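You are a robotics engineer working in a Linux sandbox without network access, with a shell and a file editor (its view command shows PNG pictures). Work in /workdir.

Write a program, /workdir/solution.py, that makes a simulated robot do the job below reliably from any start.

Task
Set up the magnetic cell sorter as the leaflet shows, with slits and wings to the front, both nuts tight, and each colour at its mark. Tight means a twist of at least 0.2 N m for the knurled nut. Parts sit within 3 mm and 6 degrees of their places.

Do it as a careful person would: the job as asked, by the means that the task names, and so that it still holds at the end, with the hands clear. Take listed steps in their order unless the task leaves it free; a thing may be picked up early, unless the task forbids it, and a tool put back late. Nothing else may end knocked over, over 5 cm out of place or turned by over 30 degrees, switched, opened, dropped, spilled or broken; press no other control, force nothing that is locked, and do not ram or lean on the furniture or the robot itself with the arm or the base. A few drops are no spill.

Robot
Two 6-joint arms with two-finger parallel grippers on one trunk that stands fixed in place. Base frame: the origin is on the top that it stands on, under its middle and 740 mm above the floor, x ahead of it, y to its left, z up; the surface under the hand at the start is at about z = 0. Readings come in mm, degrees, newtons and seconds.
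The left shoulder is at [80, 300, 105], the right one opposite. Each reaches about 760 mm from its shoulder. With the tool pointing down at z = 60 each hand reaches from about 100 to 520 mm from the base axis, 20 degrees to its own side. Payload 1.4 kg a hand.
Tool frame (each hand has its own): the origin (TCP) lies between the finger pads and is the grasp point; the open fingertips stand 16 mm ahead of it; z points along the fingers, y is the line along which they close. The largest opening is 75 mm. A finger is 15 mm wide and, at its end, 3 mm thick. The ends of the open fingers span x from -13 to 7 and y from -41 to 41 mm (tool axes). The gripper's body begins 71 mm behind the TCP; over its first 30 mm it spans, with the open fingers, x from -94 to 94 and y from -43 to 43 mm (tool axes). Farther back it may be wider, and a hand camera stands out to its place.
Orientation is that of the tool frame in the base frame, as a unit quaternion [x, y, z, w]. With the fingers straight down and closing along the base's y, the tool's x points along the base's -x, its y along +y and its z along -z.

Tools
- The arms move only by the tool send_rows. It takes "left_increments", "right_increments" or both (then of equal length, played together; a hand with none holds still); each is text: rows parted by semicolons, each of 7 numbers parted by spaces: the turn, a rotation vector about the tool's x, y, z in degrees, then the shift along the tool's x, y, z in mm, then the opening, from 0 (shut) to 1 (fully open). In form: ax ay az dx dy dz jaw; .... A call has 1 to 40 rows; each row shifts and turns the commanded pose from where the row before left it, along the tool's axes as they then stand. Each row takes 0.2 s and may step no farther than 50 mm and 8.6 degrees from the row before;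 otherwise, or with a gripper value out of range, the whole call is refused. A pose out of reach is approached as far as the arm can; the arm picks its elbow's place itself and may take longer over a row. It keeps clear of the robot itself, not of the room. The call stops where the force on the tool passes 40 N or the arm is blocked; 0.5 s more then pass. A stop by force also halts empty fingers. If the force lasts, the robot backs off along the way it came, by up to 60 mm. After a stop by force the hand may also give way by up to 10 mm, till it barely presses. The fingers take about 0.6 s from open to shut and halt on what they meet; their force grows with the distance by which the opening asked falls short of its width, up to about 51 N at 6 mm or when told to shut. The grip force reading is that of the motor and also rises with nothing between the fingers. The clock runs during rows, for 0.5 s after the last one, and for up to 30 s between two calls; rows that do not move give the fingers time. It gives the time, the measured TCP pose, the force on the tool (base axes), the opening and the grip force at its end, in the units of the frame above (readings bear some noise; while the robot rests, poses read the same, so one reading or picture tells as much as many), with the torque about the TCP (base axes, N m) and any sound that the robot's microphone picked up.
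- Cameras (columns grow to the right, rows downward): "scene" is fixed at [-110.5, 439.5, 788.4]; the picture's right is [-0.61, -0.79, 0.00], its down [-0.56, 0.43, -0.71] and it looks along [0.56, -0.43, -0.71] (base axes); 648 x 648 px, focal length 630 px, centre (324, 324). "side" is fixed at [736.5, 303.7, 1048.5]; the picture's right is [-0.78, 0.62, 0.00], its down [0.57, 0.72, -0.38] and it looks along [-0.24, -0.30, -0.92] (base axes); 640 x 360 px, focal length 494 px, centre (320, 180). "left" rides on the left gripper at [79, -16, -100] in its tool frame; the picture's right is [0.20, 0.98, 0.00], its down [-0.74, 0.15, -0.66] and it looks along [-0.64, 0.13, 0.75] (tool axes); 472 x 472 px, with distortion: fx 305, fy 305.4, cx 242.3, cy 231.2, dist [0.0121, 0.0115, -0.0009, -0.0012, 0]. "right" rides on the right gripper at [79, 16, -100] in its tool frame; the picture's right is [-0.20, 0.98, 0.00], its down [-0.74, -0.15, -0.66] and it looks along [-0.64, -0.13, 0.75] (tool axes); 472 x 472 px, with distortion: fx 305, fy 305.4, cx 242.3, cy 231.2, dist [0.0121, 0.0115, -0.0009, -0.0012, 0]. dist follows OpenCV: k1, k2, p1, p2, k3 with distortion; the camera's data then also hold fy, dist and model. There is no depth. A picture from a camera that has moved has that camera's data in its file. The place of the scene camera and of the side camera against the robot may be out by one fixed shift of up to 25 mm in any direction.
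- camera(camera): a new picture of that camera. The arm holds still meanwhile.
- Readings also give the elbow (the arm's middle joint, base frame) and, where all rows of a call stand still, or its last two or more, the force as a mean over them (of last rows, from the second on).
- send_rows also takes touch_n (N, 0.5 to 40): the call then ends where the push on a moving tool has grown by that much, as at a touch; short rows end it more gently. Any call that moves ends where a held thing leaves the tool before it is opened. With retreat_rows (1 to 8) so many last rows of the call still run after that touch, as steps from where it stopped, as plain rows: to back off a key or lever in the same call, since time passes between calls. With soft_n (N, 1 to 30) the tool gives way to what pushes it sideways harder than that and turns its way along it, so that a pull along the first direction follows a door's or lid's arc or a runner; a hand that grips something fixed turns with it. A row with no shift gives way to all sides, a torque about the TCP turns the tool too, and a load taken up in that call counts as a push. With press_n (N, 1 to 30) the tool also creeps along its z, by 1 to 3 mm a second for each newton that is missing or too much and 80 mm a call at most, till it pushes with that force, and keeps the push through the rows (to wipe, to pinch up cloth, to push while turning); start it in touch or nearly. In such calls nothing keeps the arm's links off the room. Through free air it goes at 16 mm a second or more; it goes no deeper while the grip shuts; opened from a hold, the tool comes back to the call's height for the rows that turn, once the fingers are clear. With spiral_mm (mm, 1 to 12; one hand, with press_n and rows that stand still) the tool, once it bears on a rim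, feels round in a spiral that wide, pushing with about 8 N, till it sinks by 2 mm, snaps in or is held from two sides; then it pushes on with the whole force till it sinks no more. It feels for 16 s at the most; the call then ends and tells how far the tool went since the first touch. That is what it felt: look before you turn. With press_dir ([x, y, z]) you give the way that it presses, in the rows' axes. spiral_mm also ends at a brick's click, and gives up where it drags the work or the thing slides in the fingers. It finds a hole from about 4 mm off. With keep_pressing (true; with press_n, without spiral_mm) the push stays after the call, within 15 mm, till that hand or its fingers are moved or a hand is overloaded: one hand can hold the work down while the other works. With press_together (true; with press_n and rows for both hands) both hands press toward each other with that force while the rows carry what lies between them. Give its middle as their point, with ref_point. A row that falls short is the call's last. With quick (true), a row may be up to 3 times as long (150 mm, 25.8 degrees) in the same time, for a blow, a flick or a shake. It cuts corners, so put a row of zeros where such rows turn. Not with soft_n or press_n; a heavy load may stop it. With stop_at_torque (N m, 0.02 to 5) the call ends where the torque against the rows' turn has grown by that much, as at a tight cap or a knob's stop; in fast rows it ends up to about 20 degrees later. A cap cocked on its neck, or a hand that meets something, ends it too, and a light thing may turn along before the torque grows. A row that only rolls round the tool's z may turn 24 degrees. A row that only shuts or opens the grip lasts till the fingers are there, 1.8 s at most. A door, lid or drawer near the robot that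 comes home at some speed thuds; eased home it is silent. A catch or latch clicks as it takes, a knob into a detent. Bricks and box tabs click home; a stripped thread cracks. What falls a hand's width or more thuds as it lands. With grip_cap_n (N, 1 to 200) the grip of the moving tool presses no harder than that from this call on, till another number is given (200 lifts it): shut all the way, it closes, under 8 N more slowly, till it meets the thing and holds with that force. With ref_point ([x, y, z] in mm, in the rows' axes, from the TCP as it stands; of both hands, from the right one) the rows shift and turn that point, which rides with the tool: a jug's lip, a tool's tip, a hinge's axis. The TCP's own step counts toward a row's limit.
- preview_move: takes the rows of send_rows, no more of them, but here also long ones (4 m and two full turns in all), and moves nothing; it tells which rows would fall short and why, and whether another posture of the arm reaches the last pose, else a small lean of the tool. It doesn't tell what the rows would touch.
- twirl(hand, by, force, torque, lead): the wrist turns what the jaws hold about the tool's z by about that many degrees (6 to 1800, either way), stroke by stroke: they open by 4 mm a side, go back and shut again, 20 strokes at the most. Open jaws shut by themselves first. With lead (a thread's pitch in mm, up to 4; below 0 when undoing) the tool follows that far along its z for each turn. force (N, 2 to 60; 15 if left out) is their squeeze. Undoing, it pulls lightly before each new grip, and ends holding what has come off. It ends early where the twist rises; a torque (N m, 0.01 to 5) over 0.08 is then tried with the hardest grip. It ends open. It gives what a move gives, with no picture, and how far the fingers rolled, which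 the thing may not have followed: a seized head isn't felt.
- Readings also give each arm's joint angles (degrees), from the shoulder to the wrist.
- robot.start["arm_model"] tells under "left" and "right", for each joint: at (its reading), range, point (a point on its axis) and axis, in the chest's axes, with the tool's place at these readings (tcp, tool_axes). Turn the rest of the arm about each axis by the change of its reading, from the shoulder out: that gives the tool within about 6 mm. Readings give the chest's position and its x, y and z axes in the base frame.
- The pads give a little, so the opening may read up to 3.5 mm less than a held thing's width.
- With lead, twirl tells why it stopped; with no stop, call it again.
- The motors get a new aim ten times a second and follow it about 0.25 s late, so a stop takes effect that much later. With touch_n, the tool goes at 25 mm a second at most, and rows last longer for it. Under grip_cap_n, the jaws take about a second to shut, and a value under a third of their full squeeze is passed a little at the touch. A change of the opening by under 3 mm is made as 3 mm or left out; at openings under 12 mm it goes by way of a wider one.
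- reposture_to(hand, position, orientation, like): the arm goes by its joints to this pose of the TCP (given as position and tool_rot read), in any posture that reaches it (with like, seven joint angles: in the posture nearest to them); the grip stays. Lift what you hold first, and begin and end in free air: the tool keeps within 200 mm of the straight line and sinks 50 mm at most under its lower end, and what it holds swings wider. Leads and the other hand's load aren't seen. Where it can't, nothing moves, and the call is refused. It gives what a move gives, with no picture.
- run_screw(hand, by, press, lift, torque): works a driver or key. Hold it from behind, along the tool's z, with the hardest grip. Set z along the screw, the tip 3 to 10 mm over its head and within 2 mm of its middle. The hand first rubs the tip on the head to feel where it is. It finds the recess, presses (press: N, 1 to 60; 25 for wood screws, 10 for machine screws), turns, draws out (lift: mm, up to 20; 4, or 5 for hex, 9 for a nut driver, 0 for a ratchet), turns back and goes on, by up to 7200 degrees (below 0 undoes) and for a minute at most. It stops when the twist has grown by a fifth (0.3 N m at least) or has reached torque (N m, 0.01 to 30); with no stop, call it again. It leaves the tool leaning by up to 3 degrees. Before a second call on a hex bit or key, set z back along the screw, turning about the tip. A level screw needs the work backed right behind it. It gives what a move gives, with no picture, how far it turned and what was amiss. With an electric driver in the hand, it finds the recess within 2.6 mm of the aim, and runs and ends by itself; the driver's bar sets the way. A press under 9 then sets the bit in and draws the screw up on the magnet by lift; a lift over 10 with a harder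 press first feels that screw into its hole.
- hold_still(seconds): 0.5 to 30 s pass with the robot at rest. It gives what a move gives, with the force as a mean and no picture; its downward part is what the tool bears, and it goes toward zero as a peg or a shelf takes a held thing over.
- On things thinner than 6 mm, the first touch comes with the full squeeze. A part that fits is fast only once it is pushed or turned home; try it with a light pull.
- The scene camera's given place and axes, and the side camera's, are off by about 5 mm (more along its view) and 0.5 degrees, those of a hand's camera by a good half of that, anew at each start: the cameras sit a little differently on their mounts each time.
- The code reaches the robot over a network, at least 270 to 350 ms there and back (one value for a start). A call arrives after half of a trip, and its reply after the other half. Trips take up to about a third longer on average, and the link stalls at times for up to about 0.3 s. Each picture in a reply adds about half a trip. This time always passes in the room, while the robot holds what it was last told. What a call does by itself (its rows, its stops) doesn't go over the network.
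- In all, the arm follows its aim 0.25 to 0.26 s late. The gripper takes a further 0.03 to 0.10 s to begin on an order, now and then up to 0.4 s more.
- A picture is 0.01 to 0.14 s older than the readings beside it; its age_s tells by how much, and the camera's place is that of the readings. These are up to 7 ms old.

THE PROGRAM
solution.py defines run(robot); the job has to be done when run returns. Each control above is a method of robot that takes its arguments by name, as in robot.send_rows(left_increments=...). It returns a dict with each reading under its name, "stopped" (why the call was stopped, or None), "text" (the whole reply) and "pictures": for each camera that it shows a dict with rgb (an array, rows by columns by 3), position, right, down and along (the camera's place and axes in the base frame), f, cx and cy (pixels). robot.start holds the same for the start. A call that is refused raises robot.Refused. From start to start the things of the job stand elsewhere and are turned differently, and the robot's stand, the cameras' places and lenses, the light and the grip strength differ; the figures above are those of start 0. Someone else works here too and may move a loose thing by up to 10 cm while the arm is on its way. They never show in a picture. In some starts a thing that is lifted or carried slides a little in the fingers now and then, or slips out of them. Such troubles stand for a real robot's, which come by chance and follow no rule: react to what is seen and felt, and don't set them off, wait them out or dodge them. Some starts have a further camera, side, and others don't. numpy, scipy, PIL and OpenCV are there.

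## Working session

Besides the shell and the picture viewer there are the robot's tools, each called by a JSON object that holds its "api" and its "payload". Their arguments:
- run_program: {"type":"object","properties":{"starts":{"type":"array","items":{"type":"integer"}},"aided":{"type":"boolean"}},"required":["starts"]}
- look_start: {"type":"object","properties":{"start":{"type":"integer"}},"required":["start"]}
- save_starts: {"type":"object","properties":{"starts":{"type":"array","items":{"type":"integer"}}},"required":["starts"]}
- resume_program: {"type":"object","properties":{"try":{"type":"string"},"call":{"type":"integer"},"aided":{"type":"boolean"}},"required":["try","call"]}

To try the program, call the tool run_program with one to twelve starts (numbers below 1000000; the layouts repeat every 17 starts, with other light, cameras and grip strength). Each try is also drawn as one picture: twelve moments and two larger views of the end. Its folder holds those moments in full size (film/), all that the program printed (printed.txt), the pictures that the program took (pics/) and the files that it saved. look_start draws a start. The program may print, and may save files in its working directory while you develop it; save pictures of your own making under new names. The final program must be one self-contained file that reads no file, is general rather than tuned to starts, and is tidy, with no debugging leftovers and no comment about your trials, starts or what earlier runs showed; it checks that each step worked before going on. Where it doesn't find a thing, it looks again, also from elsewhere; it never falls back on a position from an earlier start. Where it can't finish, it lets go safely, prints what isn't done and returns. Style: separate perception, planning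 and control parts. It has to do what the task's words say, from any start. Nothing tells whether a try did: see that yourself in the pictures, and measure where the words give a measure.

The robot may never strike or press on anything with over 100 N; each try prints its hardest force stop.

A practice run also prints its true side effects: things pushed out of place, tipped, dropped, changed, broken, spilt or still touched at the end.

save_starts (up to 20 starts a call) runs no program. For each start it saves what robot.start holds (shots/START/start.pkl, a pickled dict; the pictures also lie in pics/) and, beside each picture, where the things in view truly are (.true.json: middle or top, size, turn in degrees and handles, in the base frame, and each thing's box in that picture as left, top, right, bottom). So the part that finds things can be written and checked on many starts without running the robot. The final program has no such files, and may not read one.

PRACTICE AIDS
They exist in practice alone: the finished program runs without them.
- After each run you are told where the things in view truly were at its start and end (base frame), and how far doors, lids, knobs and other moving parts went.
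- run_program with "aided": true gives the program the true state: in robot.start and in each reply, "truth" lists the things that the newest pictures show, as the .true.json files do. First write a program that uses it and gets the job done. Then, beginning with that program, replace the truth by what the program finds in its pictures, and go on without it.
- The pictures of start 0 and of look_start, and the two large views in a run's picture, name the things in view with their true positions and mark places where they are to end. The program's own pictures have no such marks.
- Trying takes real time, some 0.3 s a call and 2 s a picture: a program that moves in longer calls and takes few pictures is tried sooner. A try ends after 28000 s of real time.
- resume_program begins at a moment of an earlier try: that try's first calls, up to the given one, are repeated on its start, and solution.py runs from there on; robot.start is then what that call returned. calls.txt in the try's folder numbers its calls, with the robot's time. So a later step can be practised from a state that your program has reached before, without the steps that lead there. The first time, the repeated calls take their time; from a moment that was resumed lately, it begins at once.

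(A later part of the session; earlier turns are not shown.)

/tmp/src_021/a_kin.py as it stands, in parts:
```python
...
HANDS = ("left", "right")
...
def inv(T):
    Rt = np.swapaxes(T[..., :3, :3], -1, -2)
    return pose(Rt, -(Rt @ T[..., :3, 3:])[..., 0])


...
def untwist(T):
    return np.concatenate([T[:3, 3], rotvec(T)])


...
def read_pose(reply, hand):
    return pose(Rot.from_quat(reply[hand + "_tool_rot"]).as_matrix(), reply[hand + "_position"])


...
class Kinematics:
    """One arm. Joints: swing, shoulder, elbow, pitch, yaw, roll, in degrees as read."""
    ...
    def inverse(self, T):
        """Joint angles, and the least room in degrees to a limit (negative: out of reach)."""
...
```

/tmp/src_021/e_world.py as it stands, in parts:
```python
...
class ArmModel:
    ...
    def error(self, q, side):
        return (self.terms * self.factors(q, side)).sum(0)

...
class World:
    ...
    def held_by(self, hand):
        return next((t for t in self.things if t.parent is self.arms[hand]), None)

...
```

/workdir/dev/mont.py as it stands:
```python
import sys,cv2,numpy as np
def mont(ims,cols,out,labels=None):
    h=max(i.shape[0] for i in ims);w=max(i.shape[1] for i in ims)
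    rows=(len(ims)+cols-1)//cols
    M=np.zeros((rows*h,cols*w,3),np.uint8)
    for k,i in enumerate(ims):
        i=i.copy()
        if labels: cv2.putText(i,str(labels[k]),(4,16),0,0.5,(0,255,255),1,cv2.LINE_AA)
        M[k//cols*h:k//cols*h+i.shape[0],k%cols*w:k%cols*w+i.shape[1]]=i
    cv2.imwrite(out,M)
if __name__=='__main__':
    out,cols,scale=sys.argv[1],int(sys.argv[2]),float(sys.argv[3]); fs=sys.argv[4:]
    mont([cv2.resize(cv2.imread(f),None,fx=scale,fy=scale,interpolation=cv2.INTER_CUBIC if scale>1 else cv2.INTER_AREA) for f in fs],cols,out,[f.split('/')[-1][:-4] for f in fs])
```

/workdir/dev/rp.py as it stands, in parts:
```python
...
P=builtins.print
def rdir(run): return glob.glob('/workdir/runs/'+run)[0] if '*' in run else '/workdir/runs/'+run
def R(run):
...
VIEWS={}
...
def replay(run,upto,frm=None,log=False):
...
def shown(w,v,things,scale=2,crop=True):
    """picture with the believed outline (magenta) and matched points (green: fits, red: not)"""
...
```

```bash
cd /workdir; sed -n 60,125p src/c_parts.py; for s in 11 12 14 1 2 9; do echo "== $s"; grep -A4 "grasp .* column" runs/021_start$s/log.txt | grep "grasp\|look" | sed 's/seen.*| //; s/stand .*yaw -\?[0-9]*//' | cut -c1-120 | head -24; done
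```

```text
    s.drum(0, 0, 0, 5.0, 8.5, "brass", 0.4, top=0)
    s.ring(0, 0, NUT_TOP, 4.0, "dark")
    return s


def tube_shape(colour):
    s = Shape()
    s.drum(0, 0, 41.6, 69.3, 5.9, colour, top=0)
    s.ring(0, 0, 69.3, 5.9, colour, front="wall", out=UP)
    s.drum(0, 0, 0, TUBE_TOP, 5.4)
    return s


def column_shape():
    s = Shape()
    s.drum(0, 0, COLUMN_NECK, COLUMN_TOP - 1.5, 7.8, "any", 0.6, top=0, foot=0.5)
    s.drum(0, 0, COLUMN_TOP - 1.5, COLUMN_TOP, 8.8)
    s.ring(0, 0, COLUMN_TOP - 1.5, 8.8, "dark", 0.6, front="wall", back=-UP, out=-UP)
    s.ring(0, 0, COLUMN_TOP, 8.8, "any", 0.4, front=UP, back="wall")
    s.drum(0, 0, 12.0, COLUMN_NECK, 3.85, "dark", top=0, foot=0)
    s.drum(0, 0, 0.0, 6.0, 1.15, "dark", top=0, foot=0)
    s.hull([(x, y, z) for x in (-1.4, 1.4) for y, z in ((0, 11), (0, COLUMN_NECK), (-19.8, COLUMN_NECK), (-19.8, 23))])
    for side in (-1, 1):
        flank, end = (side, 0, 0), (0, -1, 0)
        for front, back in ((flank, end), (end, flank)):
            s.line((1.4 * side, -19.8, 23), (1.4 * side, -19.8, COLUMN_NECK), (side, -1, 0), "any", front, back, 0.6)
    return s


def strainer_shape(colour):
    s = Shape()
    s.drum(0, 0, STRAINER_NECK, STRAINER_TOP, 10.8, colour, foot=0.5)
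    s.drum(0, 0, 0, STRAINER_NECK, 5.1, colour, 0.5, top=0)
    return s


def holder_shape(y0, y1, top, holes=False):
    s = Shape()
    s.box((-87.8, y0, 0), (87.8, y1, top))
    s.patch((-87.8, y0), (87.8, y1), top, "light")
    for i in range(4 if holes else 0):
        s.ring(slot_x(i, HOLDER_PITCH), 0, top, 6.5, "dark", 2.0)
    return s


def on_leaflet(x, up):
    """A place on the leaflet's face, from its distances along and up that face."""
    return np.array([x, 0.5 * up, 2.5 + 0.866 * up])


def leaflet_shape():
    s = Shape()
    s.STEP = 7.0
    s.hull([(x, y, z) for x in (-209, 209) for y, z in ((0, 0), (0, 2.4), (150.5, 263), (191, 0))])
    face, up, along = np.array([0, -0.866, 0.5]), np.array([0, 0.5, 0.866]), np.array([1.0, 0, 0])
    for (x0, u0), (x1, u1), tone, weight in (((-209, 0), (209, 301), "light", 0.7), ((72, 15), (193, 77), "dark", 2.0)):
        for a, b, out in (((x0, u0), (x1, u0), -up), ((x0, u1), (x1, u1), up),
                          ((x0, u0), (x0, u1), -along), ((x1, u0), (x1, u1), along)):
            s.line(on_leaflet(*a), on_leaflet(*b), out, tone, front=face, weight=weight)
    return s


# ------------------------------------------------------- the robot's shape

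@lru_cache(maxsize=None)
def gripper_shape(width):
== 11
[851 1567s]  grasp left column (238 28 52) tilt 44 grip (-0 -3 72) q (53 -16 136 18 76 -13)
[854 1574s]   look left column True err(-0 -2 0) yaw 2 
[865 1593s]   look left column True err(-3 1 1) yaw 1  (48.3 -0.3 52.8)
[883 1618s]  grasp right column (111 -10 52) tilt 15 grip (1 1 73) q (79 1 113 53 96 28)
[886 1626s]   look right column True err(-1 -2 -0) yaw 4 
[895 1641s]   look right column True err(-2 -3 0) yaw 5  (16.1 0.5 70.2)
[921 1684s]  grasp right column (153 3 52) tilt 40 grip (3 2 72) q (79 -13 132 25 108 25)
[923 1687s]   look right column True err(0 -1 0) yaw 2 
[930 1702s]   look right column True err(-1 0 -1) yaw 2  (41.9 0.0 57.0)
[948 1729s]  grasp right column (196 15 52) tilt 40 grip (3 2 72) q (71 -8 129 22 104 19)
[950 1734s]   look right column True err(-1 -2 0) yaw 1 
[958 1748s]   look right column True err(-1 -0 -1) yaw 9  (45.2 -0.2 56.2)
[1129 2008s]  grasp right column (195 14 52) tilt 40 grip (3 2 72) q (71 -8 129 22 105 20)
[1131 2010s]   look right column True err(-1 -3 0) yaw 6 
[1139 2024s]   look right column True err(-3 -1 4) yaw 6  (41.0 0.1 56.6)
[1419 2441s]  grasp right column (197 14 52) tilt 40 grip (3 2 72) q (71 -7 128 23 107 22)
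[1421 2443s]   look right column None err(-0 -1 0) yaw 2 
[1429 2458s]   look right column True err(-1 -1 -1) yaw 6  (44.0 -0.1 58.6)
[1554 2654s]  grasp right column (197 13 52) tilt 40 grip (3 2 72) q (71 -7 128 23 107 23)
[1556 2657s]   look right column True err(-1 -2 0) yaw 2 
[1564 2671s]   look right column True err(-0 -0 -1) yaw 2  (41.2 0.0 57.0)
[1580 2700s]  grasp right column (239 23 52) tilt 40 grip (3 1 72) q (67 1 120 27 113 33)
[1583 2710s]   look right column None err(-1 -2 -0) yaw 1 
[1591 2723s]   look right column True err(1 -0 -1) yaw 1  (43.9 -0.5 58.7)
== 12
[796 1473s]  grasp left column (133 30 52) tilt 30 grip (1 -2 72) q (77 -14 129 36 96 13)
[798 1476s]   look left column True err(4 1 -0) yaw 3 
[806 1490s]   look left column True err(5 -0 -1) yaw 2  (32.9 -0.4 64.1)
[824 1513s]  grasp left column (177 26 52) tilt 35 grip (2 -2 72) q (72 -13 130 31 104 22)
[826 1518s]   look left column True err(4 0 -0) yaw 4 
[834 1532s]   look left column True err(6 -1 -3) yaw 4  (40.6 -0.4 61.9)
[1016 1813s]  grasp left column (220 22 52) tilt 35 grip (2 -2 72) q (63 -8 127 28 99 14)
[1018 1817s]   look left column True err(5 1 -0) yaw 3 
[1025 1830s]   look left column True err(6 -1 -2) yaw 3  (39.4 -0.6 62.1)
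[1282 2248s]  grasp left column (217 22 52) tilt 35 grip (2 -2 72) q (63 -9 128 27 96 9)
[1284 2250s]   look left column True err(3 1 -1) yaw 5 
[1292 2263s]   look left column True err(5 -0 -2) yaw 6  (41.0 -0.2 61.4)
[1558 2692s]  grasp left column (214 17 51) tilt 40 grip (2 -2 72) q (62 -13 134 19 89 0)
[1560 2695s]   look left column True err(4 1 -1) yaw 5 
[1569 2709s]   look left column True err(3 -0 -2) yaw 6  (43.7 -0.1 57.0)
[1614 2785s]  grasp left column (257 1 52) tilt 35 grip (2 -2 72) q (55 -1 121 26 84 -7)
[1616 2789s]   look left column None err(5 -0 0) yaw 2 
[1624 2803s]   look left column True err(8 -1 -2) yaw 1  (40.8 -0.3 61.9)
== 14
[629 1197s]  grasp right column (312 -3 52) tilt 30 grip (3 -0 72) q (55 16 97 52 116 60)
[631 1201s]   look right column True err(6 1 -0) yaw 0 
[640 1215s]   look right column True err(6 3 -1) yaw 0  (34.1 0.3 64.0)
[653 1234s]  grasp right column (356 -9 52) tilt 40 grip (3 -1 72) q (54 24 89 58 128 75)
[655 1239s]   look right column True err(6 2 -1) yaw -1 
[664 1254s]   look right column True err(5 2 -1) yaw 14  (43.8 0.2 57.8)
== 1
[906 1694s]  grasp right column (169 28 52) tilt 40 grip (2 2 72) q (76 -8 128 23 104 19)
[908 1698s]   look right column True err(-8 -4 -1) yaw 1 
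[917 1715s]   look right column True err(-9 -3 -2) yaw 2  (39.8 -0.1 56.5)
[929 1733s]  grasp right column (213 33 52) tilt 40 grip (3 2 72) q (72 -2 122 25 110 26)
[931 1738s]   look right column None err(-7 -4 0) yaw 2 
[938 1752s]   look right column True err(-9 -3 -1) yaw 3  (42.7 0.2 56.7)
[953 1776s]  grasp right column (256 38 52) tilt 44 grip (3 1 72) q (69 4 117 25 119 37)
[955 1781s]   look right column True err(-7 -3 0) yaw 1 
[965 1798s]   look right column True err(-7 -3 -1) yaw 2  (48.0 0.4 54.8)
[988 1839s]  grasp right column (300 43 52) tilt 35 grip (2 1 72) q (58 11 107 29 101 17)
[991 1849s]   look right column True err(-8 -3 -0) yaw 2 
[1001 1865s]   look right column True err(-9 -3 -1) yaw 1  (38.6 -0.3 61.6)
== 2
[770 1426s]  grasp left column (180 2 52) tilt 40 grip (2 -2 72) q (76 -11 131 24 107 23)
[773 1434s]   look left column True err(-2 0 -1) yaw 1 
[782 1449s]   look left column True err(1 -1 -2) yaw 1  (43.6 -0.4 57.3)
[798 1470s]  grasp left column (224 -1 52) tilt 47 grip (2 -3 71) q (63 -13 138 9 90 1)
[800 1475s]   look left column True err(-1 0 0) yaw 2 
[809 1490s]   look left column True err(-0 -1 0) yaw 0  (50.4 -0.1 50.2)
[827 1517s]  grasp right column (268 -2 52) tilt 44 grip (3 -0 72) q (67 7 113 41 129 61)
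[830 1527s]   look right column True err(-1 -0 0) yaw 2 
[837 1539s]   look right column True err(-2 -0 -0) yaw 1  (48.8 -0.2 53.2)
[853 1562s]  grasp right column (312 -4 52) tilt 40 grip (3 -0 72) q (59 11 108 39 123 53)
[855 1565s]   look right column True err(-0 1 -0) yaw 2 
[863 1579s]   look right column True err(0 -1 -1) yaw 2  (45.6 -0.1 58.1)
== 9
[547 1082s]  grasp right column (231 6 52) tilt 30 grip (-2 1 72) q (54 16 97 69 59 -93)
[550 1092s]   look right column True err(3 4 -0) yaw -0 
[559 1109s]   look right column True err(3 2 -0) yaw -0  (32.2 0.2 62.9)
[572 1128s]  grasp left column (187 8 52) tilt 25 grip (2 1 73) q (72 14 100 71 114 98)
[575 1136s]   look left column True err(3 4 -0) yaw -2 
[584 1152s]   look left column True err(3 4 -1) yaw -1  (29.7 -0.2 67.4)
[601 1177s]  grasp right column (143 10 52) tilt 35 grip (-0 3 72) q (74 -12 129 28 82 -10)
[604 1186s]   look right column None err(4 3 0) yaw -1 
[611 1197s]   look right column True err(4 3 -0) yaw -1  (37.8 -0.1 61.1)
[623 1215s]  grasp left column (231 6 52) tilt 40 grip (3 1 72) q (72 13 104 59 129 83)
[626 1225s]   look left column True err(3 4 -0) yaw -1 
[634 1240s]   look left column True err(3 4 -2) yaw -1  (45.2 0.0 58.2)
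[648 1261s]  grasp left column (99 13 52) tilt 35 grip (0 -3 72) q (79 -16 133 29 82 -10)
[650 1265s]   look left column True err(3 5 0) yaw 1 
[657 1276s]   look left column True err(4 3 -1) yaw 1  (39.9 0.2 61.3)
[668 1294s]  grasp left column (231 6 52) tilt 40 grip (3 1 72) q (73 13 104 60 129 84)
[670 1304s]   look left column True err(2 4 -0) yaw 1 
[679 1321s]   look left column True err(3 3 -1) yaw 1  (42.4 -0.3 59.7)
```

```bash
cd /workdir; cat > /tmp/a.py <<'E'
exec(open('/workdir/dev/rp.py').read())
J=replay('021_start15',740,660)
w=J.world;c=w.held_by('right')
ims=[];lab=[]
for n in sorted(VIEWS):
    v=VIEWS[n]
    if n>=669:
        ims.append(shown(w,v,[c],3));lab.append(str(n)+v.name)
mont(ims[1:7],3,'/tmp/m.png',lab[1:7])
E
OMP_NUM_THREADS=1 python /tmp/a.py
```

```text
(no output)
```

View /tmp/m.png

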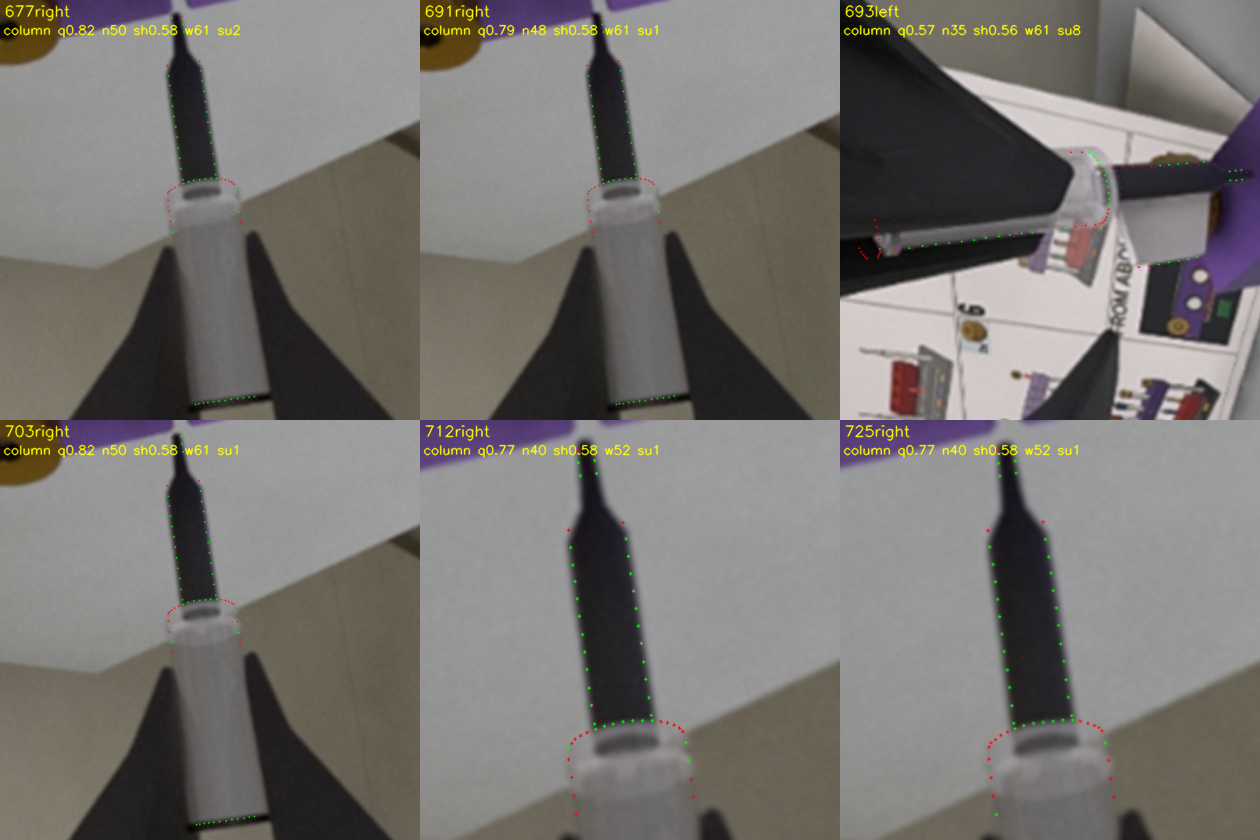

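```bash
cd /workdir; cat > /tmp/a.py <<'E'
exec(open('/workdir/dev/rp.py').read())
import re
for run in sorted(glob.glob('/workdir/runs/02[01]_start*')):
    run=os.path.basename(run)
    if not os.path.exists(rdir(run)+'/log.txt'): continue
    txt=open(rdir(run)+'/log.txt').read()
    if 'Taking the column' not in txt: continue
    L=R(run);P('==',run)
    seq=[];cur=None
    for n in sorted(L):
        r=L[n][2]
        for h in HANDS:
            if h+'_position' in r: last=dict(globals().get('last',{}),**{h:(read_pose(r,h),r[h+'_gripper_width'])})
        T=r.get('truth')
        if T and L[n][0]=='camera':
            T=T['things'] if isinstance(T,dict) else T
            for h in HANDS:
                tool,wd=last[h]
                if 13<wd<19:
                    for x in T:
                        if x['name']=='separation column' and np.linalg.norm(np.array(x['centre'])+(0,0,25)-tool[:3,3])<25:
                            a=(np.degrees(np.arctan2(tool[1,1],tool[0,1]))-x['yaw'])%180
                            seq.append('%d:%s%.0f/%.1f'%(n,h[0],a,wd))
    P(' '.join(seq[:70]))
E
OMP_NUM_THREADS=1 python /tmp/a.py
```

```text
== 020_start4
918:r135/16.1 946:r107/16.3 967:r108/16.3 987:r137/16.1
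== 020_start6
677:r94/15.8 705:r94/15.8 729:r80/16.2 758:r82/16.2 768:r82/16.2 770:r82/16.2 783:r82/16.2
== 021_start1
917:r137/16.2 938:r122/15.8 965:r105/16.6 1001:r121/15.8
== 021_start11
865:l2/16.3 895:r126/16.0 908:r126/16.0 930:r124/16.0 958:r130/15.8 972:r130/15.8 974:r130/15.8 983:r131/15.8 990:r131/15.8 997:r130/15.8 1006:r130/15.8 1013:r130/15.8 1026:r130/15.8 1046:r130/15.8 1059:r129/15.8 1061:r130/15.8 1077:r129/15.8 1084:r129/15.8 1092:r129/15.8 1100:r129/15.8 1108:r129/15.8 1115:r129/15.8 1139:r127/15.8 1152:r127/15.8 1154:r127/15.8 1166:r127/15.8 1175:r127/15.8 1184:r127/15.8 1196:r127/15.8 1202:r127/15.8 1208:r127/15.8 1222:r126/15.8 1236:r126/15.8 1238:r126/15.8 1252:r128/15.8 1260:r127/15.8 1270:r127/15.8 1278:r127/15.8 1282:r127/15.8 1290:r127/15.8 1301:r128/15.8 1310:r128/15.8 1312:r128/15.8 1328:r127/15.8 1339:r127/15.8 1349:r127/15.8 1363:r127/15.8 1378:r127/15.8 1386:r127/15.8 1401:r127/15.8 1429:r127/15.8 1443:r127/15.8 1445:r127/15.8 1456:r127/15.8 1463:r127/15.8 1471:r127/15.8 1479:r127/15.8 1494:r126/15.8 1503:r127/15.8 1519:r127/15.8 1535:r127/15.8 1537:r127/15.8 1564:r125/15.8 1591:r108/16.3
== 021_start12
806:l32/16.4 834:l49/15.8 846:l50/15.8 848:l49/15.8 859:l50/15.8 869:l50/15.8 876:l50/15.8 884:l50/15.8 892:l50/15.8 903:l51/15.8 915:l51/15.8 929:l51/15.8 931:l50/15.8 939:l51/15.8 944:l51/15.8 952:l50/15.8 959:l50/15.8 965:l51/15.8 972:l51/15.8 983:l50/15.8 997:l51/15.8 1000:l51/15.8 1025:l48/15.8 1031:l49/15.8 1033:l48/15.8 1041:l49/15.8 1047:l49/15.8 1055:l49/15.8 1062:l48/15.8 1069:l49/15.8 1075:l49/15.8 1088:l50/15.8 1102:l49/15.8 1105:l49/15.8 1119:l50/15.8 1129:l50/15.8 1137:l49/15.8 1144:l50/15.8 1156:l50/15.8 1164:l50/15.8 1175:l51/15.8 1185:l50/15.8 1188:l50/15.8 1195:l51/15.8 1202:l50/15.8 1209:l50/15.8 1224:l50/15.8 1231:l50/15.8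 1237:l50/15.8 1252:l51/15.8 1262:l51/15.8 1264:l51/15.8 1292:l51/15.8 1300:l51/15.8 1302:l51/15.8 1313:l51/15.8 1326:l51/15.8 1335:l51/15.8 1345:l50/15.8 1355:l51/15.8 1365:l51/15.8 1379:l50/15.8 1394:l52/15.8 1397:l52/15.8 1412:l51/15.8 1419:l51/15.8 1427:l51/15.8 1439:l51/15.8 1447:l51/15.8 1454:l51/15.8
== 021_start14
640:r89/15.8 664:r88/15.8 671:r88/15.8 673:r88/15.8 683:r88/15.8 694:r88/15.8 701:r88/15.8 708:r88/15.8 715:r87/15.8 722:r88/15.8 735:r89/15.8 749:r89/15.8 752:r89/15.8 761:r88/15.8 768:r88/15.8 775:r89/15.8 782:r88/15.8 788:r89/15.8 794:r88/15.8 807:r88/15.8 814:r89/15.8 817:r89/15.8 825:r89/15.8 832:r88/15.8 844:r90/15.8 856:r89/15.8 862:r89/15.8 868:r89/15.8 880:r90/15.8 894:r90/15.8 897:r90/15.8 907:r90/15.8 921:r90/15.8 930:r90/15.8 936:r89/15.8 944:r89/15.8 955:r89/15.8 968:r89/15.8 977:r88/15.8 980:r88/15.8 989:r88/15.8 999:r88/15.8 1006:r88/15.8 1013:r88/15.8 1021:r88/15.8 1025:r89/15.8 1037:r89/15.8 1052:r89/15.8 1055:r89/15.8 1070:r89/15.8 1078:r89/15.8 1086:r89/15.8 1092:r89/15.8 1097:r89/15.8 1102:r89/15.8 1113:r89/15.8 1120:r89/15.8 1123:r89/15.8 1130:r89/15.8 1136:r89/15.8 1144:r89/15.8 1152:r89/15.8 1158:r89/15.8 1164:r89/15.8 1180:r89/15.8 1186:r89/15.8 1189:r89/15.8 1197:r89/15.8 1204:r89/15.8 1212:r89/15.8
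== 021_start15
677:r7/16.1 691:r7/16.1 693:r7/16.1 703:r8/15.9 712:r8/15.9 725:r17/15.8 731:r17/15.8 738:r17/15.8 747:r17/15.8 760:r17/15.8 767:r17/15.8 774:r17/15.8 788:r17/15.8 797:r17/15.8 807:r17/15.8 814:r17/15.8 821:r17/15.8 832:r17/15.8 839:r17/15.8 842:r17/15.8 853:r16/15.8 865:r16/15.8 873:r16/15.8 881:r17/15.8 889:r16/15.8 898:r16/15.8 917:r16/15.8 924:r17/15.8 938:r16/15.8 946:r16/15.8 953:r16/15.8 960:r17/15.8 968:r16/15.8 976:r17/15.8 985:r16/15.8 994:r16/15.8 997:r16/15.8 1006:r17/15.8 1015:r17/15.8 1021:r17/15.8 1029:r17/15.8 1040:r16/15.8 1050:r16/15.8 1066:r17/15.8 1075:r16/15.8 1085:r17/15.8 1093:r16/15.8 1100:r17/15.8 1107:r16/15.8 1115:r17/15.8 1126:r16/15.8 1134:r16/15.8 1147:r16/15.8 1150:r16/15.8 1161:r16/15.8 1171:r17/15.8 1177:r17/15.8 1185:r17/15.8 1198:r17/15.8 1205:r17/15.8 1221:r17/15.8 1227:r16/15.8 1236:r17/15.8 1245:r17/15.8 1253:r17/15.8 1260:r17/15.8 1274:r17/15.8 1281:r16/15.8 1288:r17/15.8 1296:r17/15.8
== 021_start2
782:l46/16.1 809:l30/16.1 837:r90/15.6 863:r92/15.6
== 021_start9
559:r63/16.0 584:l122/16.0 611:r2/16.3 634:l107/16.3 657:l4/16.3 679:l109/16.3 689:l109/16.3 691:l109/16.3 700:l109/16.3
```

```bash
cd /workdir
cat > dev/lg.sh <<'E'
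#!/bin/bash
# dev/lg.sh run from upto : log lines between calls
awk -v a=$2 -v b=$3 '{n=substr($1,2)+0; if(n>=a&&n<=b) print}' /workdir/runs/$1/log.txt | cut -c1-${4:-190}
E
chmod +x dev/lg.sh; dev/lg.sh 021_start3 0 150; echo; dev/lg.sh 021_start7 0 101
```

```text
[32 65s] survey: unknown [] stand err(4 3 0) yaw 0 rack err(3 3 -0) yaw 1 bar err(3 3 -0) yaw 0 lying []
[32 65s] >> Drawing the bar nearer.
[32 65s]  rake left bar tip tilt 64 (768 40) 175 -> (697 57) 158
[34 85s]   look left seen 1 missed [] | bar True err(3 2 -0) yaw 0 stand None err(4 3 0) yaw 0
[40 96s]   look scene seen 19 missed [] | bar None err(-36 11 -0) yaw -11 stand True err(4 3 0) yaw 0
[41 96s]   look side seen 19 missed [] | bar True err(2 3 -0) yaw -0 stand True err(3 3 0) yaw 0
[44 106s]   look right seen 4 missed [] | bar True err(2 4 -0) yaw 0 stand True err(3 3 0) yaw 0
[46 113s]   look right seen 4 missed [] | bar True err(2 4 -0) yaw 0 stand True err(3 3 0) yaw 0
[46 113s]  locate bar True (735 50 -0) yaw 169 up 1.00 err(2 4 -0) yaw 0
[46 113s] >> Drawing the nut nearer.
[46 113s]  rake right nut tip tilt 52 (708 -114) -0 -> (631 -136) -0
[48 120s]   look right seen 1 missed [] | nut True err(3 3 -0) stand None err(3 3 0) yaw 0 (707.9 -114.7 -0.0)
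[54 131s]   look scene seen 21 missed [] | nut True err(-2 -101 -0) stand True err(3 3 0) yaw 0 (635.4 -137.2 -0.0)
[55 131s]   look side seen 21 missed [] | nut True err(-2 -101 -0) stand True err(3 3 0) yaw 0 (635.3 -137.2 -0.0)
[57 137s]   look right seen 4 missed [] | nut True err(-3 -102 -0) stand None err(2 3 0) yaw 0 (634.3 -137.7 -0.0)
[60 146s]   look left seen 3 missed [] | nut True err(-2 -101 -0) stand True err(3 3 0) yaw 0 (635.1 -137.4 -0.0)
[60 146s]  locate nut True (635 -137 -0) yaw 2 up 1.00 err(-2 -101 -0)
[60 146s] >> Setting the orange strainer aside.
[60 146s]  grasp right orange strainer (407 -136 14) tilt 25 grip (-2 -1 24) q (25 16 112 28 87 -5)
[63 161s]   look right seen 6 missed [] | orange strainer True err(4 2 -0) stand True err(3 3 0) yaw 0
[65 166s]   shut 21.5
[67 169s]  lay orange strainer (260 190) yaw 30
[69 173s]   look right seen 3 missed [] | orange strainer True err(2 1 0) stand None err(3 3 0) yaw 0 (6.5 0.1 22.5)
[75 182s]   look right seen 4 missed [] | orange strainer True err(1 1 0) stand None err(3 3 0) yaw 0
[75 182s] >> Moving the stand.
[75 182s]  tow right (-98+10.4j) (512 -2) 85 -> (492 -22) 75
[75 182s]  grasp right stand (512 -2 77) tilt 58 grip (-98 10 62) q (20 16 120 -12 73 -11)
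[77 190s]   look right seen 6 missed [] | stand True err(3 3 0) yaw 0
[80 196s]   shut 13.7
[84 203s]   drag miss (3.7 -4.6 0.7 -1.9 1.1 -3.6) F (6 12 -2)
[88 208s]   look scene seen 21 missed [] | stand True err(2 2 0) yaw 1
[89 208s]   look side seen 21 missed [] | stand True err(2 3 0) yaw 1
[91 214s]   look right seen 9 missed [] | stand True err(2 3 0) yaw 1
[94 223s]   look left seen 5 missed [] | stand True err(2 3 0) yaw 1
[94 223s]  locate stand True (487 -14 0) yaw 75 up 1.00 err(2 3 0) yaw 1
[94 223s] >> Moving the stand.
[94 223s]  tow left (-98+10.4j) (487 -14) 75 -> (370 -169) 58
[94 223s]  grasp left stand (487 -14 77) tilt 50 grip (-98 10 72) q (52 38 77 22 116 26)
[96 229s]   look left seen 4 missed [] | stand True err(1 4 0) yaw 0
[99 235s]   shut 13.7
[103 245s]   drag miss (-5.9 4.1 2.1 -0.0 3.9 -9.8) F (13 -2 -0)
[107 251s]   look scene seen 21 missed [] | stand True err(4 2 -0) yaw 1
[108 251s]   look side seen 21 missed [] | stand True err(4 3 -0) yaw 1
[110 255s]   look left seen 3 missed [] | stand True err(4 3 -0) yaw 1
[112 259s]   look left seen 2 missed [] | stand True err(4 2 -0) yaw 1
[112 259s]  locate stand True (373 -164 -0) yaw 65 up 1.00 err(4 2 -0) yaw 1
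[112 259s] >> Laying the rack down for another grip.
[112 259s]  grasp left rack (520 259 18) tilt 30 grip (22 0 28) q (6 23 103 26 92 4)
[114 271s]   look left seen 2 missed [] | rack True err(1 3 -0) yaw 1 stand None err(4 2 -0) yaw 1
[116 276s]   shut 37.7
[118 279s]  lay rack (200 -230) yaw 60
[120 285s]   look left seen 2 missed [] | rack True err(5 2 -1) yaw 0 stand True err(4 2 -0) yaw 1 (-8.3 -0.3 36.6)
[124 290s]   unsettled (0.3 -1.6 4.5 -0.7 -0.2 0.0)
[129 297s]   look left seen 2 missed [] | rack True err(4 1 -0) yaw -0 stand True err(3 1 -0) yaw 1
[129 297s] >> Taking the rack.
[129 297s]  grasp right rack (201 -228 18) tilt 10 grip (-65 -0 36) q (28 -17 142 64 95 -31)
[132 306s]   look right seen 1 missed [] | rack True err(4 -0 -0) yaw -0 stand None err(3 1 -0) yaw 1
[133 309s] STOP out of reach
[133 309s] >> Trouble: out of reach.
[136 312s]   look scene seen 21 missed [] | rack True err(4 1 -0) yaw -0 stand True err(3 2 -0) yaw 1
[137 312s]   look side seen 21 missed [] | rack True err(4 1 -0) yaw -0 stand True err(3 2 -0) yaw 1
[140 317s]   look right seen 4 missed [] | rack True err(4 0 -0) yaw -0 stand True err(3 2 -0) yaw 1
[143 326s]   look left seen 3 missed [] | rack True err(4 1 -0) yaw -0 stand True err(3 2 -0) yaw 1
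[143 326s]  locate rack True (201 -228 -0) yaw 60 up 1.00 err(4 1 -0) yaw -0
[143 326s] >> Taking the rack.
[143 326s]  grasp right rack (201 -228 18) tilt 10 grip (-65 -0 36) q (28 -17 142 64 95 -32)
[146 336s]   look right seen 1 missed [] | rack True err(4 0 -0) yaw -0 stand None err(3 2 -0) yaw 1
[147 338s] STOP out of reach
[147 338s] >> Trouble: out of reach.
[150 342s]   look scene seen 21 missed [] | rack True err(4 1 -0) yaw -0 stand True err(3 2 -0) yaw 1

[32 64s] survey: unknown [] stand err(3 4 0) yaw 1 rack err(2 5 -0) yaw -180 bar err(1 4 -0) yaw 0 lying []
[32 64s] >> Drawing the rack nearer.
[32 64s]  rake left rack tip tilt 52 (732 102) 67 -> (642 125) 140
[35 86s]   look left seen 1 missed [] | rack True err(4 4 -0) yaw 180 stand None err(3 4 0) yaw 1
[39 92s]   unsettled (1.3 -1.1 5.9 0.1 -0.9 0.0)
[44 101s]   look scene seen 20 missed ['rack'] | rack False err(-86 28 -0) yaw -107 stand True err(3 4 0) yaw 1
[45 101s]   look side seen 20 missed ['rack'] | rack False err(-86 28 -0) yaw -107 stand True err(3 4 0) yaw 1
[47 104s]   look left seen 0 missed ['rack'] | rack False err(-86 28 -0) yaw -107 stand None err(3 4 0) yaw 1
[49 111s]   look left seen 0 missed ['rack', 'nut', 'nut'] | rack False err(-86 28 -0) yaw -107 stand None err(3 4 0) yaw 1
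[51 114s]   look left seen 0 missed ['rack', 'nut', 'nut'] | rack False err(-86 28 -0) yaw -107 stand None err(3 4 0) yaw 1
[53 118s]   look left seen 0 missed ['stand', 'rack', 'nut', 'nut'] | rack False err(-86 28 -0) yaw -107 stand False err(3 4 0) yaw 1
[55 123s]   look left seen 0 missed ['rack'] | rack False err(-86 28 -0) yaw -107 stand None err(3 4 0) yaw 1
[57 128s]   look left seen 12 missed ['rack'] | rack False err(-86 28 -0) yaw -107 stand True err(2 3 0) yaw 0
[59 131s]   look left seen 13 missed [] | rack None err(-86 28 -0) yaw -107 stand True err(2 3 0) yaw 0
[61 136s]   look left seen 13 missed ['rack'] | rack False err(-86 28 -0) yaw -107 stand True err(2 3 0) yaw 0
[63 141s]   look left seen 10 missed ['rack'] | rack False err(-86 28 -0) yaw -107 stand True err(2 3 -0) yaw 0
[65 144s]   look left seen 15 missed [] | rack None err(-86 28 -0) yaw -107 stand True err(2 3 -0) yaw 0
[67 151s]   look scene seen 20 missed ['rack'] | rack False err(-86 28 -0) yaw -107 stand True err(2 3 -0) yaw 0
[68 151s]   look side seen 20 missed ['rack'] | rack False err(-86 28 -0) yaw -107 stand True err(2 3 -0) yaw 0
[68 151s]  locate rack True (730 102 -0) yaw 68 up 1.00 err(2 5 -0) yaw -179
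[68 151s] >> Drawing the rack nearer.
[68 151s]  rake left rack tip tilt 52 (730 102) 68 -> (639 125) 141
[70 158s]   look left seen 0 missed ['rack'] | rack False err(2 5 -0) yaw -179 stand None err(2 3 -0) yaw 1
[70 158s] >> Trouble: the rack is not where it was expected.
[74 164s]   look scene seen 21 missed [] | rack True err(1 4 -0) yaw -179 stand True err(2 3 -0) yaw 1
[75 164s]   look side seen 21 missed [] | rack True err(1 4 -0) yaw -179 stand True err(2 3 -0) yaw 1
[77 167s]   look left seen 0 missed ['rack'] | rack False err(1 4 -0) yaw -179 stand None err(2 3 -0) yaw 1
[79 174s]   look left seen 0 missed ['rack', 'nut', 'nut'] | rack False err(1 4 -0) yaw -179 stand None err(2 3 -0) yaw 1
[81 177s]   look left seen 0 missed ['rack', 'nut', 'nut', 'leaflet'] | rack False err(1 4 -0) yaw -179 stand None err(2 4 -0) yaw 1
[83 185s]   look left seen 0 missed ['rack'] | rack False err(1 4 -0) yaw -179 stand None err(2 4 -0) yaw 1
[85 189s]   look left seen 0 missed ['rack', 'nut'] | rack False err(1 4 -0) yaw -179 stand None err(2 4 -0) yaw 1
[87 194s]   look left seen 14 missed [] | rack True err(1 5 -0) yaw -179 stand True err(2 3 -0) yaw 1
[89 197s]   look left seen 13 missed [] | rack None err(1 5 -0) yaw -179 stand True err(2 3 -0) yaw 1
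[91 202s]   look left seen 15 missed [] | rack True err(1 5 -0) yaw -179 stand True err(2 3 -0) yaw 1
[93 206s]   look left seen 11 missed [] | rack True err(1 5 -0) yaw -179 stand True err(2 3 -0) yaw 1
[95 210s]   look left seen 16 missed [] | rack None err(1 5 -0) yaw -179 stand True err(2 3 -0) yaw 1
[97 216s]   look scene seen 21 missed [] | rack True err(1 5 -0) yaw -179 stand True err(2 3 -0) yaw 1
[98 216s]   look side seen 21 missed [] | rack True err(1 5 -0) yaw -179 stand True err(2 3 -0) yaw 1
[98 216s]  locate rack True (729 102 -0) yaw 68 up 1.00 err(1 5 -0) yaw -179
[98 216s] >> Drawing the rack nearer.
[98 216s]  rake left rack tip tilt 52 (729 102) 68 -> (638 125) 141
[100 222s]   look left seen 0 missed ['rack'] | rack False err(1 5 -0) yaw -179 stand None err(2 3 -0) yaw 1
[100 222s] >> Trouble: the rack is not where it was expected.
```

```bash
cd /workdir; cat > /tmp/a.py <<'E'
exec(open('/workdir/dev/rp.py').read())
L=R('021_start3');P(L[133][2]['text'][:500]);P(L[133][1])
for run,n in (('021_start8',64),('021_start12',95),('021_start15',758),('021_start5',1190)):
    t=R(run)[n][2]['text'];P(run,n,[l for l in t.split('\n') if 'reach' in l])
J=replay('021_start7',82,33)
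w=J.world
ims=[];lab=[]
for n in (35,47,49,70,77,79):
    v=VIEWS[n]
    ims.append(shown(w,v,[w.rack,w.nuts[0]],1,False));lab.append(str(n)+v.name)
mont(ims,3,'/tmp/m.png',lab)
E
OMP_NUM_THREADS=1 python /tmp/a.py; cat src/d_picture.py
```

```text
time_s: 309.1
left_position: [317.9, 299.6, 457.7]
left_tool_rot: [0.009, 0.849, 0.003, 0.529]
left_wrist_force: [0.0, -0.8, -1.5]
left_torque: [0.0, -0.09, -0.05]
left_gripper_width: 47.7
left_grip_force: 0.2
left_joint angles: [0.3, -9.3, 0.0, 42.5, 82.9, 90.0, -0.9]
left_elbow: [36.9, 300.1, 366.0]
right_position: [162.0, -289.3, 55.5]
right_tool_rot: [-0.47, 0.876, -0.05, -0.1]
right_wrist_force: [-0.5, 0.3, 1.7]
right_torque: [-0.09, 0.02, -0.03]
right_gripper_width: 52.5
right_grip_force: 
{'right_increments': '-0.578 0.698 0.377 -0.270 -0.169 -0.124 0.707;-0.057 0.020 0.021 -0.085 0.261 4.253 0.707;-0.176 0.030 -0.009 -0.112 0.228 7.665 0.707;-0.390 0.366 -0.059 -0.370 0.920 12.249 0.707;-0.235 0.074 0.070 -0.388 0.889 11.772 0.707;-0.103 -0.002 0.051 -0.648 0.533 11.552 0.707;0.018 0.038 -0.003 -0.645 0.030 7.466 0.707;0.008 0.018 -0.002 -0.263 0.036 3.450 0.707'}
021_start8 64 ['left hand out of reach, approached as far as the arm can: row 7 (row 7: joint 4 at its end (1 is at the shoulder); short by 6.0 mm and 0.0 degrees)']
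021_start12 95 ['left hand out of reach, approached as far as the arm can: row 5 (row 5: joint 4 at its end (1 is at the shoulder); short by 12.0 mm and 0.0 degrees)']
021_start15 758 ['left hand out of reach, approached as far as the arm can: row 4 (row 4: joint 4 at its end (1 is at the shoulder); short by 8.0 mm and 0.0 degrees)']
021_start5 1190 ['right hand out of reach, approached as far as the arm can: row 16 (row 16: joint 4 at its end (1 is at the shoulder); short by 7.0 mm and 1.0 degrees)']
[70] Trouble: the rack is not where it was expected.


# ---------------------------------------------------- perception: pictures

HUES = {"red": (-12, 10), "orange": (11, 31), "yellow": (33, 58), "brass": (33, 52),
        "green": (95, 165), "blue": (200, 238), "purple": (248, 290)}


class Picture:
    """An undistorted, white-balanced picture with the camera's stated pose."""

    GREY = 150.0

    def __init__(self, name, data):
        self.name = name
        self.f = np.array([data["f"], data.get("fy", data["f"])], float)
        self.c = np.array([data["cx"], data["cy"]], float) - 0.5
        axes = np.stack([data["right"], data["down"], data["along"]], 1)
        self.stated = pose(Rot.from_matrix(axes).as_matrix(), data["position"])
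        rgb = np.asarray(data["rgb"], np.float32)
        self.size = np.array(rgb.shape[1::-1])
        if data.get("dist") is not None:
            K = np.array([[self.f[0], 0, self.c[0]], [0, self.f[1], self.c[1]], [0, 0, 1]])
            maps = cv2.initUndistortRectifyMap(K, np.asarray(data["dist"], float), None, K,
                                               rgb.shape[1::-1], cv2.CV_32FC1)
            rgb = cv2.remap(rgb, *maps, cv2.INTER_CUBIC, borderMode=cv2.BORDER_REPLICATE)
        self.rgb = rgb
        self._hsv = self._slopes = None

    def project(self, X):
        """Pixels of points given in the camera's frame."""
        return self.c + self.f * X[..., :2] / np.maximum(X[..., 2:], 1e-3)

    def rays(self, uv):
        n = (np.asarray(uv, float) - self.c) / self.f
        return np.concatenate([n, np.ones_like(n[..., :1])], -1)

    def sees(self, X, border=5):
        uv = self.project(X)
        return (X[..., 2] > 20) & (uv >= border).all(-1) & (uv <= self.size - 1 - border).all(-1)

    def sample(self, uv, image=None):
        """Colours at an array (rows, columns, 2) of pixels."""
        uv = np.asarray(uv, np.float32)
        return cv2.remap(self.rgb if image is None else image, uv[..., 0], uv[..., 1], cv2.INTER_LINEAR,
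                         borderMode=cv2.BORDER_REPLICATE)

    def table_colour(self, T):
        """The colour of the bare table top, or None where too little of it shows."""
        grid = np.mgrid[60:800:8, -280:260:8, 0:1].reshape(3, -1).T
        X = apply(inv(T), grid)
        X = X[self.sees(X)]
        if len(X) < 60:
            return None
        rgb = self.sample(self.project(X)[None])[0]
        top = rgb.max(1)
        rgb = rgb[(top > 75) & (top < 240) & (rgb.min(1) > 0.62 * top)]
        return np.median(rgb, 0) if len(rgb) > 40 else None

    def balance(self, grey):
        self.rgb = (self.rgb * (self.GREY / grey)).astype(np.float32)
        self._hsv = self._slopes = None

    def mask(self, colour, least=0.3):
        if self._hsv is None:
            self._hsv = cv2.cvtColor(cv2.GaussianBlur(np.maximum(self.rgb, 0), (0, 0), 0.6), cv2.COLOR_RGB2HSV)
        hue, sat, val = np.moveaxis(self._hsv, -1, 0)
        lo, hi = HUES[colour]
        return ((hue - lo) % 360 < hi - lo) & (sat > least) & (sat * val > 16)

    def blobs(self, colour, least=0.3, area=6):
        """Pixel lists of the connected patches of a colour."""
        n, labels, stats, _ = cv2.connectedComponentsWithStats(self.mask(colour, least).astype(np.uint8))
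        found = []
        for k in np.flatnonzero(stats[1:, 4] >= area) + 1:
            x, y, w, h = stats[k, :4]
            found.append(np.argwhere(labels[y:y + h, x:x + w] == k)[:, ::-1] + (x, y))
        return found

    def normals(self, X, along, out):
        """Pixels and outward picture normals of outline points given in the camera's frame."""
        uv = self.project(X)
        t = self.project(X + 0.5 * along) - uv
        t /= np.linalg.norm(t, axis=1, keepdims=True) + 1e-9
        n = np.stack([t[:, 1], -t[:, 0]], 1)
        return uv, n * np.where(((self.project(X + 0.5 * out) - uv) * n).sum(1) < 0, -1, 1)[:, None]

    def agreement(self, uv, n, tone, shifts):
        """How well the expected colour steps show at the outline points, for each shift of them all."""
        if self._slopes is None:
            smooth = cv2.GaussianBlur(self.rgb, (0, 0), 1.0)
            self._slopes = [cv2.Sobel(smooth, -1, dx, 1 - dx, scale=-0.25) for dx in (1, 0)]
        at = uv[:, None] + shifts[None]
        drop = sum(self.sample(at, self._slopes[k]) * n[:, k, None, None] for k in (0, 1))
        strength = np.where(tone.any(1)[:, None], (drop * tone[:, None]).sum(-1), np.abs(drop.mean(-1)))
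        return strength / (np.abs(strength) + 14.0)

    def edges(self, uv, n, tone, reach):
        """Offset along each normal of the best matching edge, a weight from 0 to 1, and which side is lighter."""
        s = np.arange(-reach - 2, reach + 2.01, 0.5)
        line = uv[:, None] + s[None, :, None] * n[:, None]
        t = np.stack([-n[:, 1], n[:, 0]], 1)[:, None]
        rgb = sum(self.sample(line + k * t) for k in (-1.0, 0.0, 1.0)) / 3
        drop = sum(w * (rgb[:, 4 - k:len(s) - 4 - k] - rgb[:, 4 + k:len(s) - 4 + k])
                   for k, w in ((1, 0.35), (2, 0.45), (3, 0.2)))
        strength = np.where(tone.any(1)[:, None], (drop * tone[:, None]).sum(-1), np.abs(drop).mean(-1))
        s, inner = s[4:-4], strength[:, 1:-1]
        peak = (inner >= strength[:, :-2]) & (inner > strength[:, 2:]) & (inner > 0)
        score = np.where(peak, np.sqrt(np.abs(inner)) * np.exp(-0.5 * (s[1:-1] / (0.8 * reach)) ** 2), 0)
        k, i = score.argmax(1) + 1, np.arange(len(uv))
        a, b, c = strength[i, k - 1], strength[i, k], strength[i, k + 1]
        offset = s[k] + 0.25 * np.clip((a - c) / np.minimum(a - 2 * b + c, -1e-6), -1, 1)
        weight = np.where(score.max(1) > 0, np.clip((b - 3.0) / 9.0, 0, 1), 0)
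        return offset, weight, np.tanh(drop[i, k].mean(-1) / 30.0)
```

View /tmp/m.png

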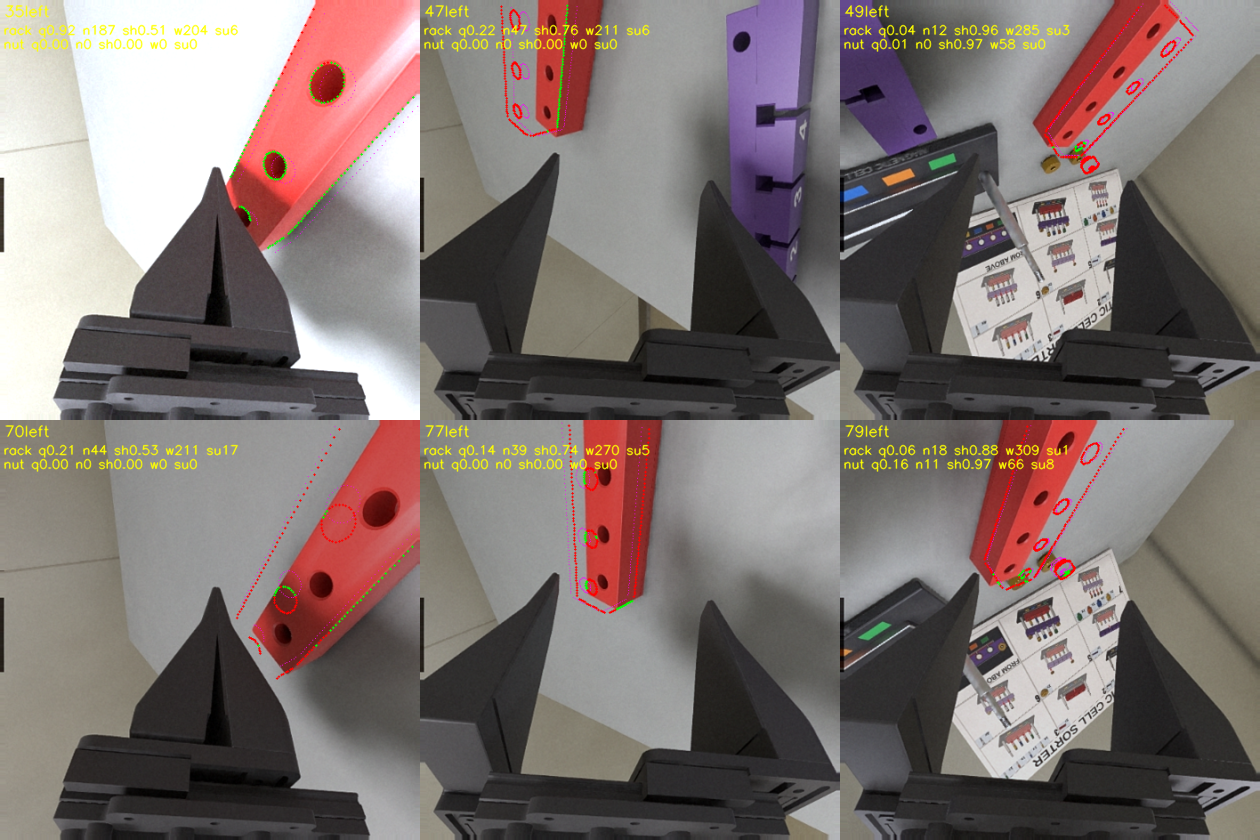

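```bash
cd /workdir; cat > /tmp/a.py <<'E'
exec(open('/workdir/dev/rp.py').read())
L=R('021_start7')
for n in range(32,50):
    r=L[n][2]
    if 'left_position' in r:
        k=Kinematics('left');P(n,L[n][0],k.inverse(read_pose(r,'left'))[0].round(1),np.array(r['left_joint angles']),r['left_wrist_force'],r['left_gripper_width'])
for upto in (34,36,48,69,71):
    J=replay('021_start7',upto,33);a=J.world.arms['left']
    P(upto,'q',a.q.round(),'err',a.error(a.q,a.side),'mount',untwist(inv(a.stated_mount)@a.mount));P(a.terms[:3].ravel())
E
OMP_NUM_THREADS=1 python /tmp/a.py
```

```text
32 send_rows [ -0.1 -15.8  79.8  83.4  90.1  -0.2] [ -0.2 -15.8   0.   79.7  83.5  90.1  -0.2] [-1.0, -0.2, -1.0] 75.0
33 send_rows [ -0.2 -15.7  79.4  83.6  90.1  -0.3] [ -0.2 -15.8   0.   79.6  83.5  90.1  -0.2] [-0.3, -0.8, -1.5] 75.0
34 send_rows [ 9.1 70.  27.6 26.7 84.6 90.3] [ 9.1 69.9  0.  27.9 26.6 84.6 90.3] [-10.8, 1.9, -0.7] 0.0
36 send_rows [ 9.5 70.  32.  21.8 84.8 90.2] [ 9.5 70.   0.  31.8 21.9 84.8 90.2] [8.6, -1.1, 0.3] 0.0
37 send_rows [ 9.4 69.7 32.5 21.7 84.3 90.5] [ 9.4 69.7  0.  32.4 21.7 84.3 90.5] [-3.7, 0.6, -2.2] 0.0
38 send_rows [ 9.4 69.8 31.6 21.4 84.4 90.1] [ 9.4 69.6  0.  32.  21.1 84.4 90.2] [9.6, -1.1, 0.9] 0.0
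39 send_rows [ 9.4 69.3 32.5 21.5 84.5 90.3] [ 9.4 69.4  0.  32.4 21.5 84.4 90.3] [13.4, -1.9, -0.7] 0.0
40 send_rows [ 9.5 69.1 33.6 24.4 85.  89.8] [ 9.5 69.1  0.  33.8 24.2 85.  89.9] [-6.6, 1.6, 0.4] 0.0
41 send_rows [  8.2  34.7 100.6  -4.4  84.4  88.3] [  8.2  34.7   0.  100.7  -4.5  84.5  88.3] [5.1, -2.5, 0.6] 0.0
42 send_rows [  8.3  34.7 100.9  -4.7  84.5  88.3] [  8.3  34.7   0.  100.8  -4.6  84.5  88.3] [1.5, -0.3, -0.1] 0.0
43 send_rows [ 8.2 30.2 97.5  3.5 84.4 88.4] [ 8.2 30.2  0.  97.5  3.6 84.5 88.3] [-1.6, -0.6, -1.9] 0.0
46 send_rows [ 9.  20.9 97.1 17.3 83.1 87. ] [ 9.  21.   0.  97.1 17.3 83.2 87. ] [2.4, -0.4, -2.6] 74.8
48 send_rows [ 16.4  27.   78.9  30.7  78.  -69.4] [ 16.4  27.1   0.   78.8  30.8  77.9 -69.3] [2.0, 0.0, 1.4] 74.8
34 q [ 9. 70. 28. 27. 85. 90.] err [-0.11  0.25  0.97  2.51  1.69 -2.64] mount [ 1.28 -0.35  2.45 -0.16 -0.04 -0.03]
[ 0.05 -0.16 -0.68  2.18  1.62 -2.61 -0.    0.31  0.    0.14 -0.08 -0.01  0.    0.01  0.27  0.31  0.59  0.  ]
36 q [ 9. 70. 32. 22. 85. 90.] err [-0.13  0.63  2.26  3.57  1.69 -2.73] mount [ 1.31 -0.41  2.44 -0.19 -0.06 -0.04]
[ 0.03 -0.42 -1.63  1.72  1.62 -2.66 -0.    0.56  0.02 -0.86 -0.05 -0.02  0.    0.04  0.63  0.96  0.59  0.01]
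48 q [ 16.  27.  79.  31.  78. -69.] err [-0.12  0.05  2.11  3.19  1.69 -2.63] mount [ 1.33 -0.4   2.44 -0.19 -0.06 -0.04]
[ 0.03 -0.42 -1.63  1.73  1.62 -2.66 -0.    0.55  0.   -0.86 -0.05 -0.02  0.    0.04  0.63  0.95  0.59  0.01]
69 q [ 9. 66. 34. 22. 85. 90.] err [-0.1   0.41  2.58  3.33  1.68 -2.72] mount [ 1.28 -0.35  2.37 -0.17 -0.03 -0.05]
[ 0.06 -0.39 -1.66  1.56  1.61 -2.68  0.01  0.57 -0.02 -0.88 -0.03 -0.01  0.    0.03  0.68  0.93  0.59  0.  ]
[70] Trouble: the rack is not where it was expected.
71 q [ 9. 66. 36. 22. 85. 90.] err [ 0.01  0.41  2.54  3.37  1.68 -2.72] mount [ 1.28 -0.35  2.37 -0.17 -0.03 -0.05]
[ 0.06 -0.39 -1.66  1.56  1.61 -2.68  0.01  0.57 -0.02 -0.88 -0.03 -0.01  0.    0.03  0.68  0.93  0.59  0.  ]
```

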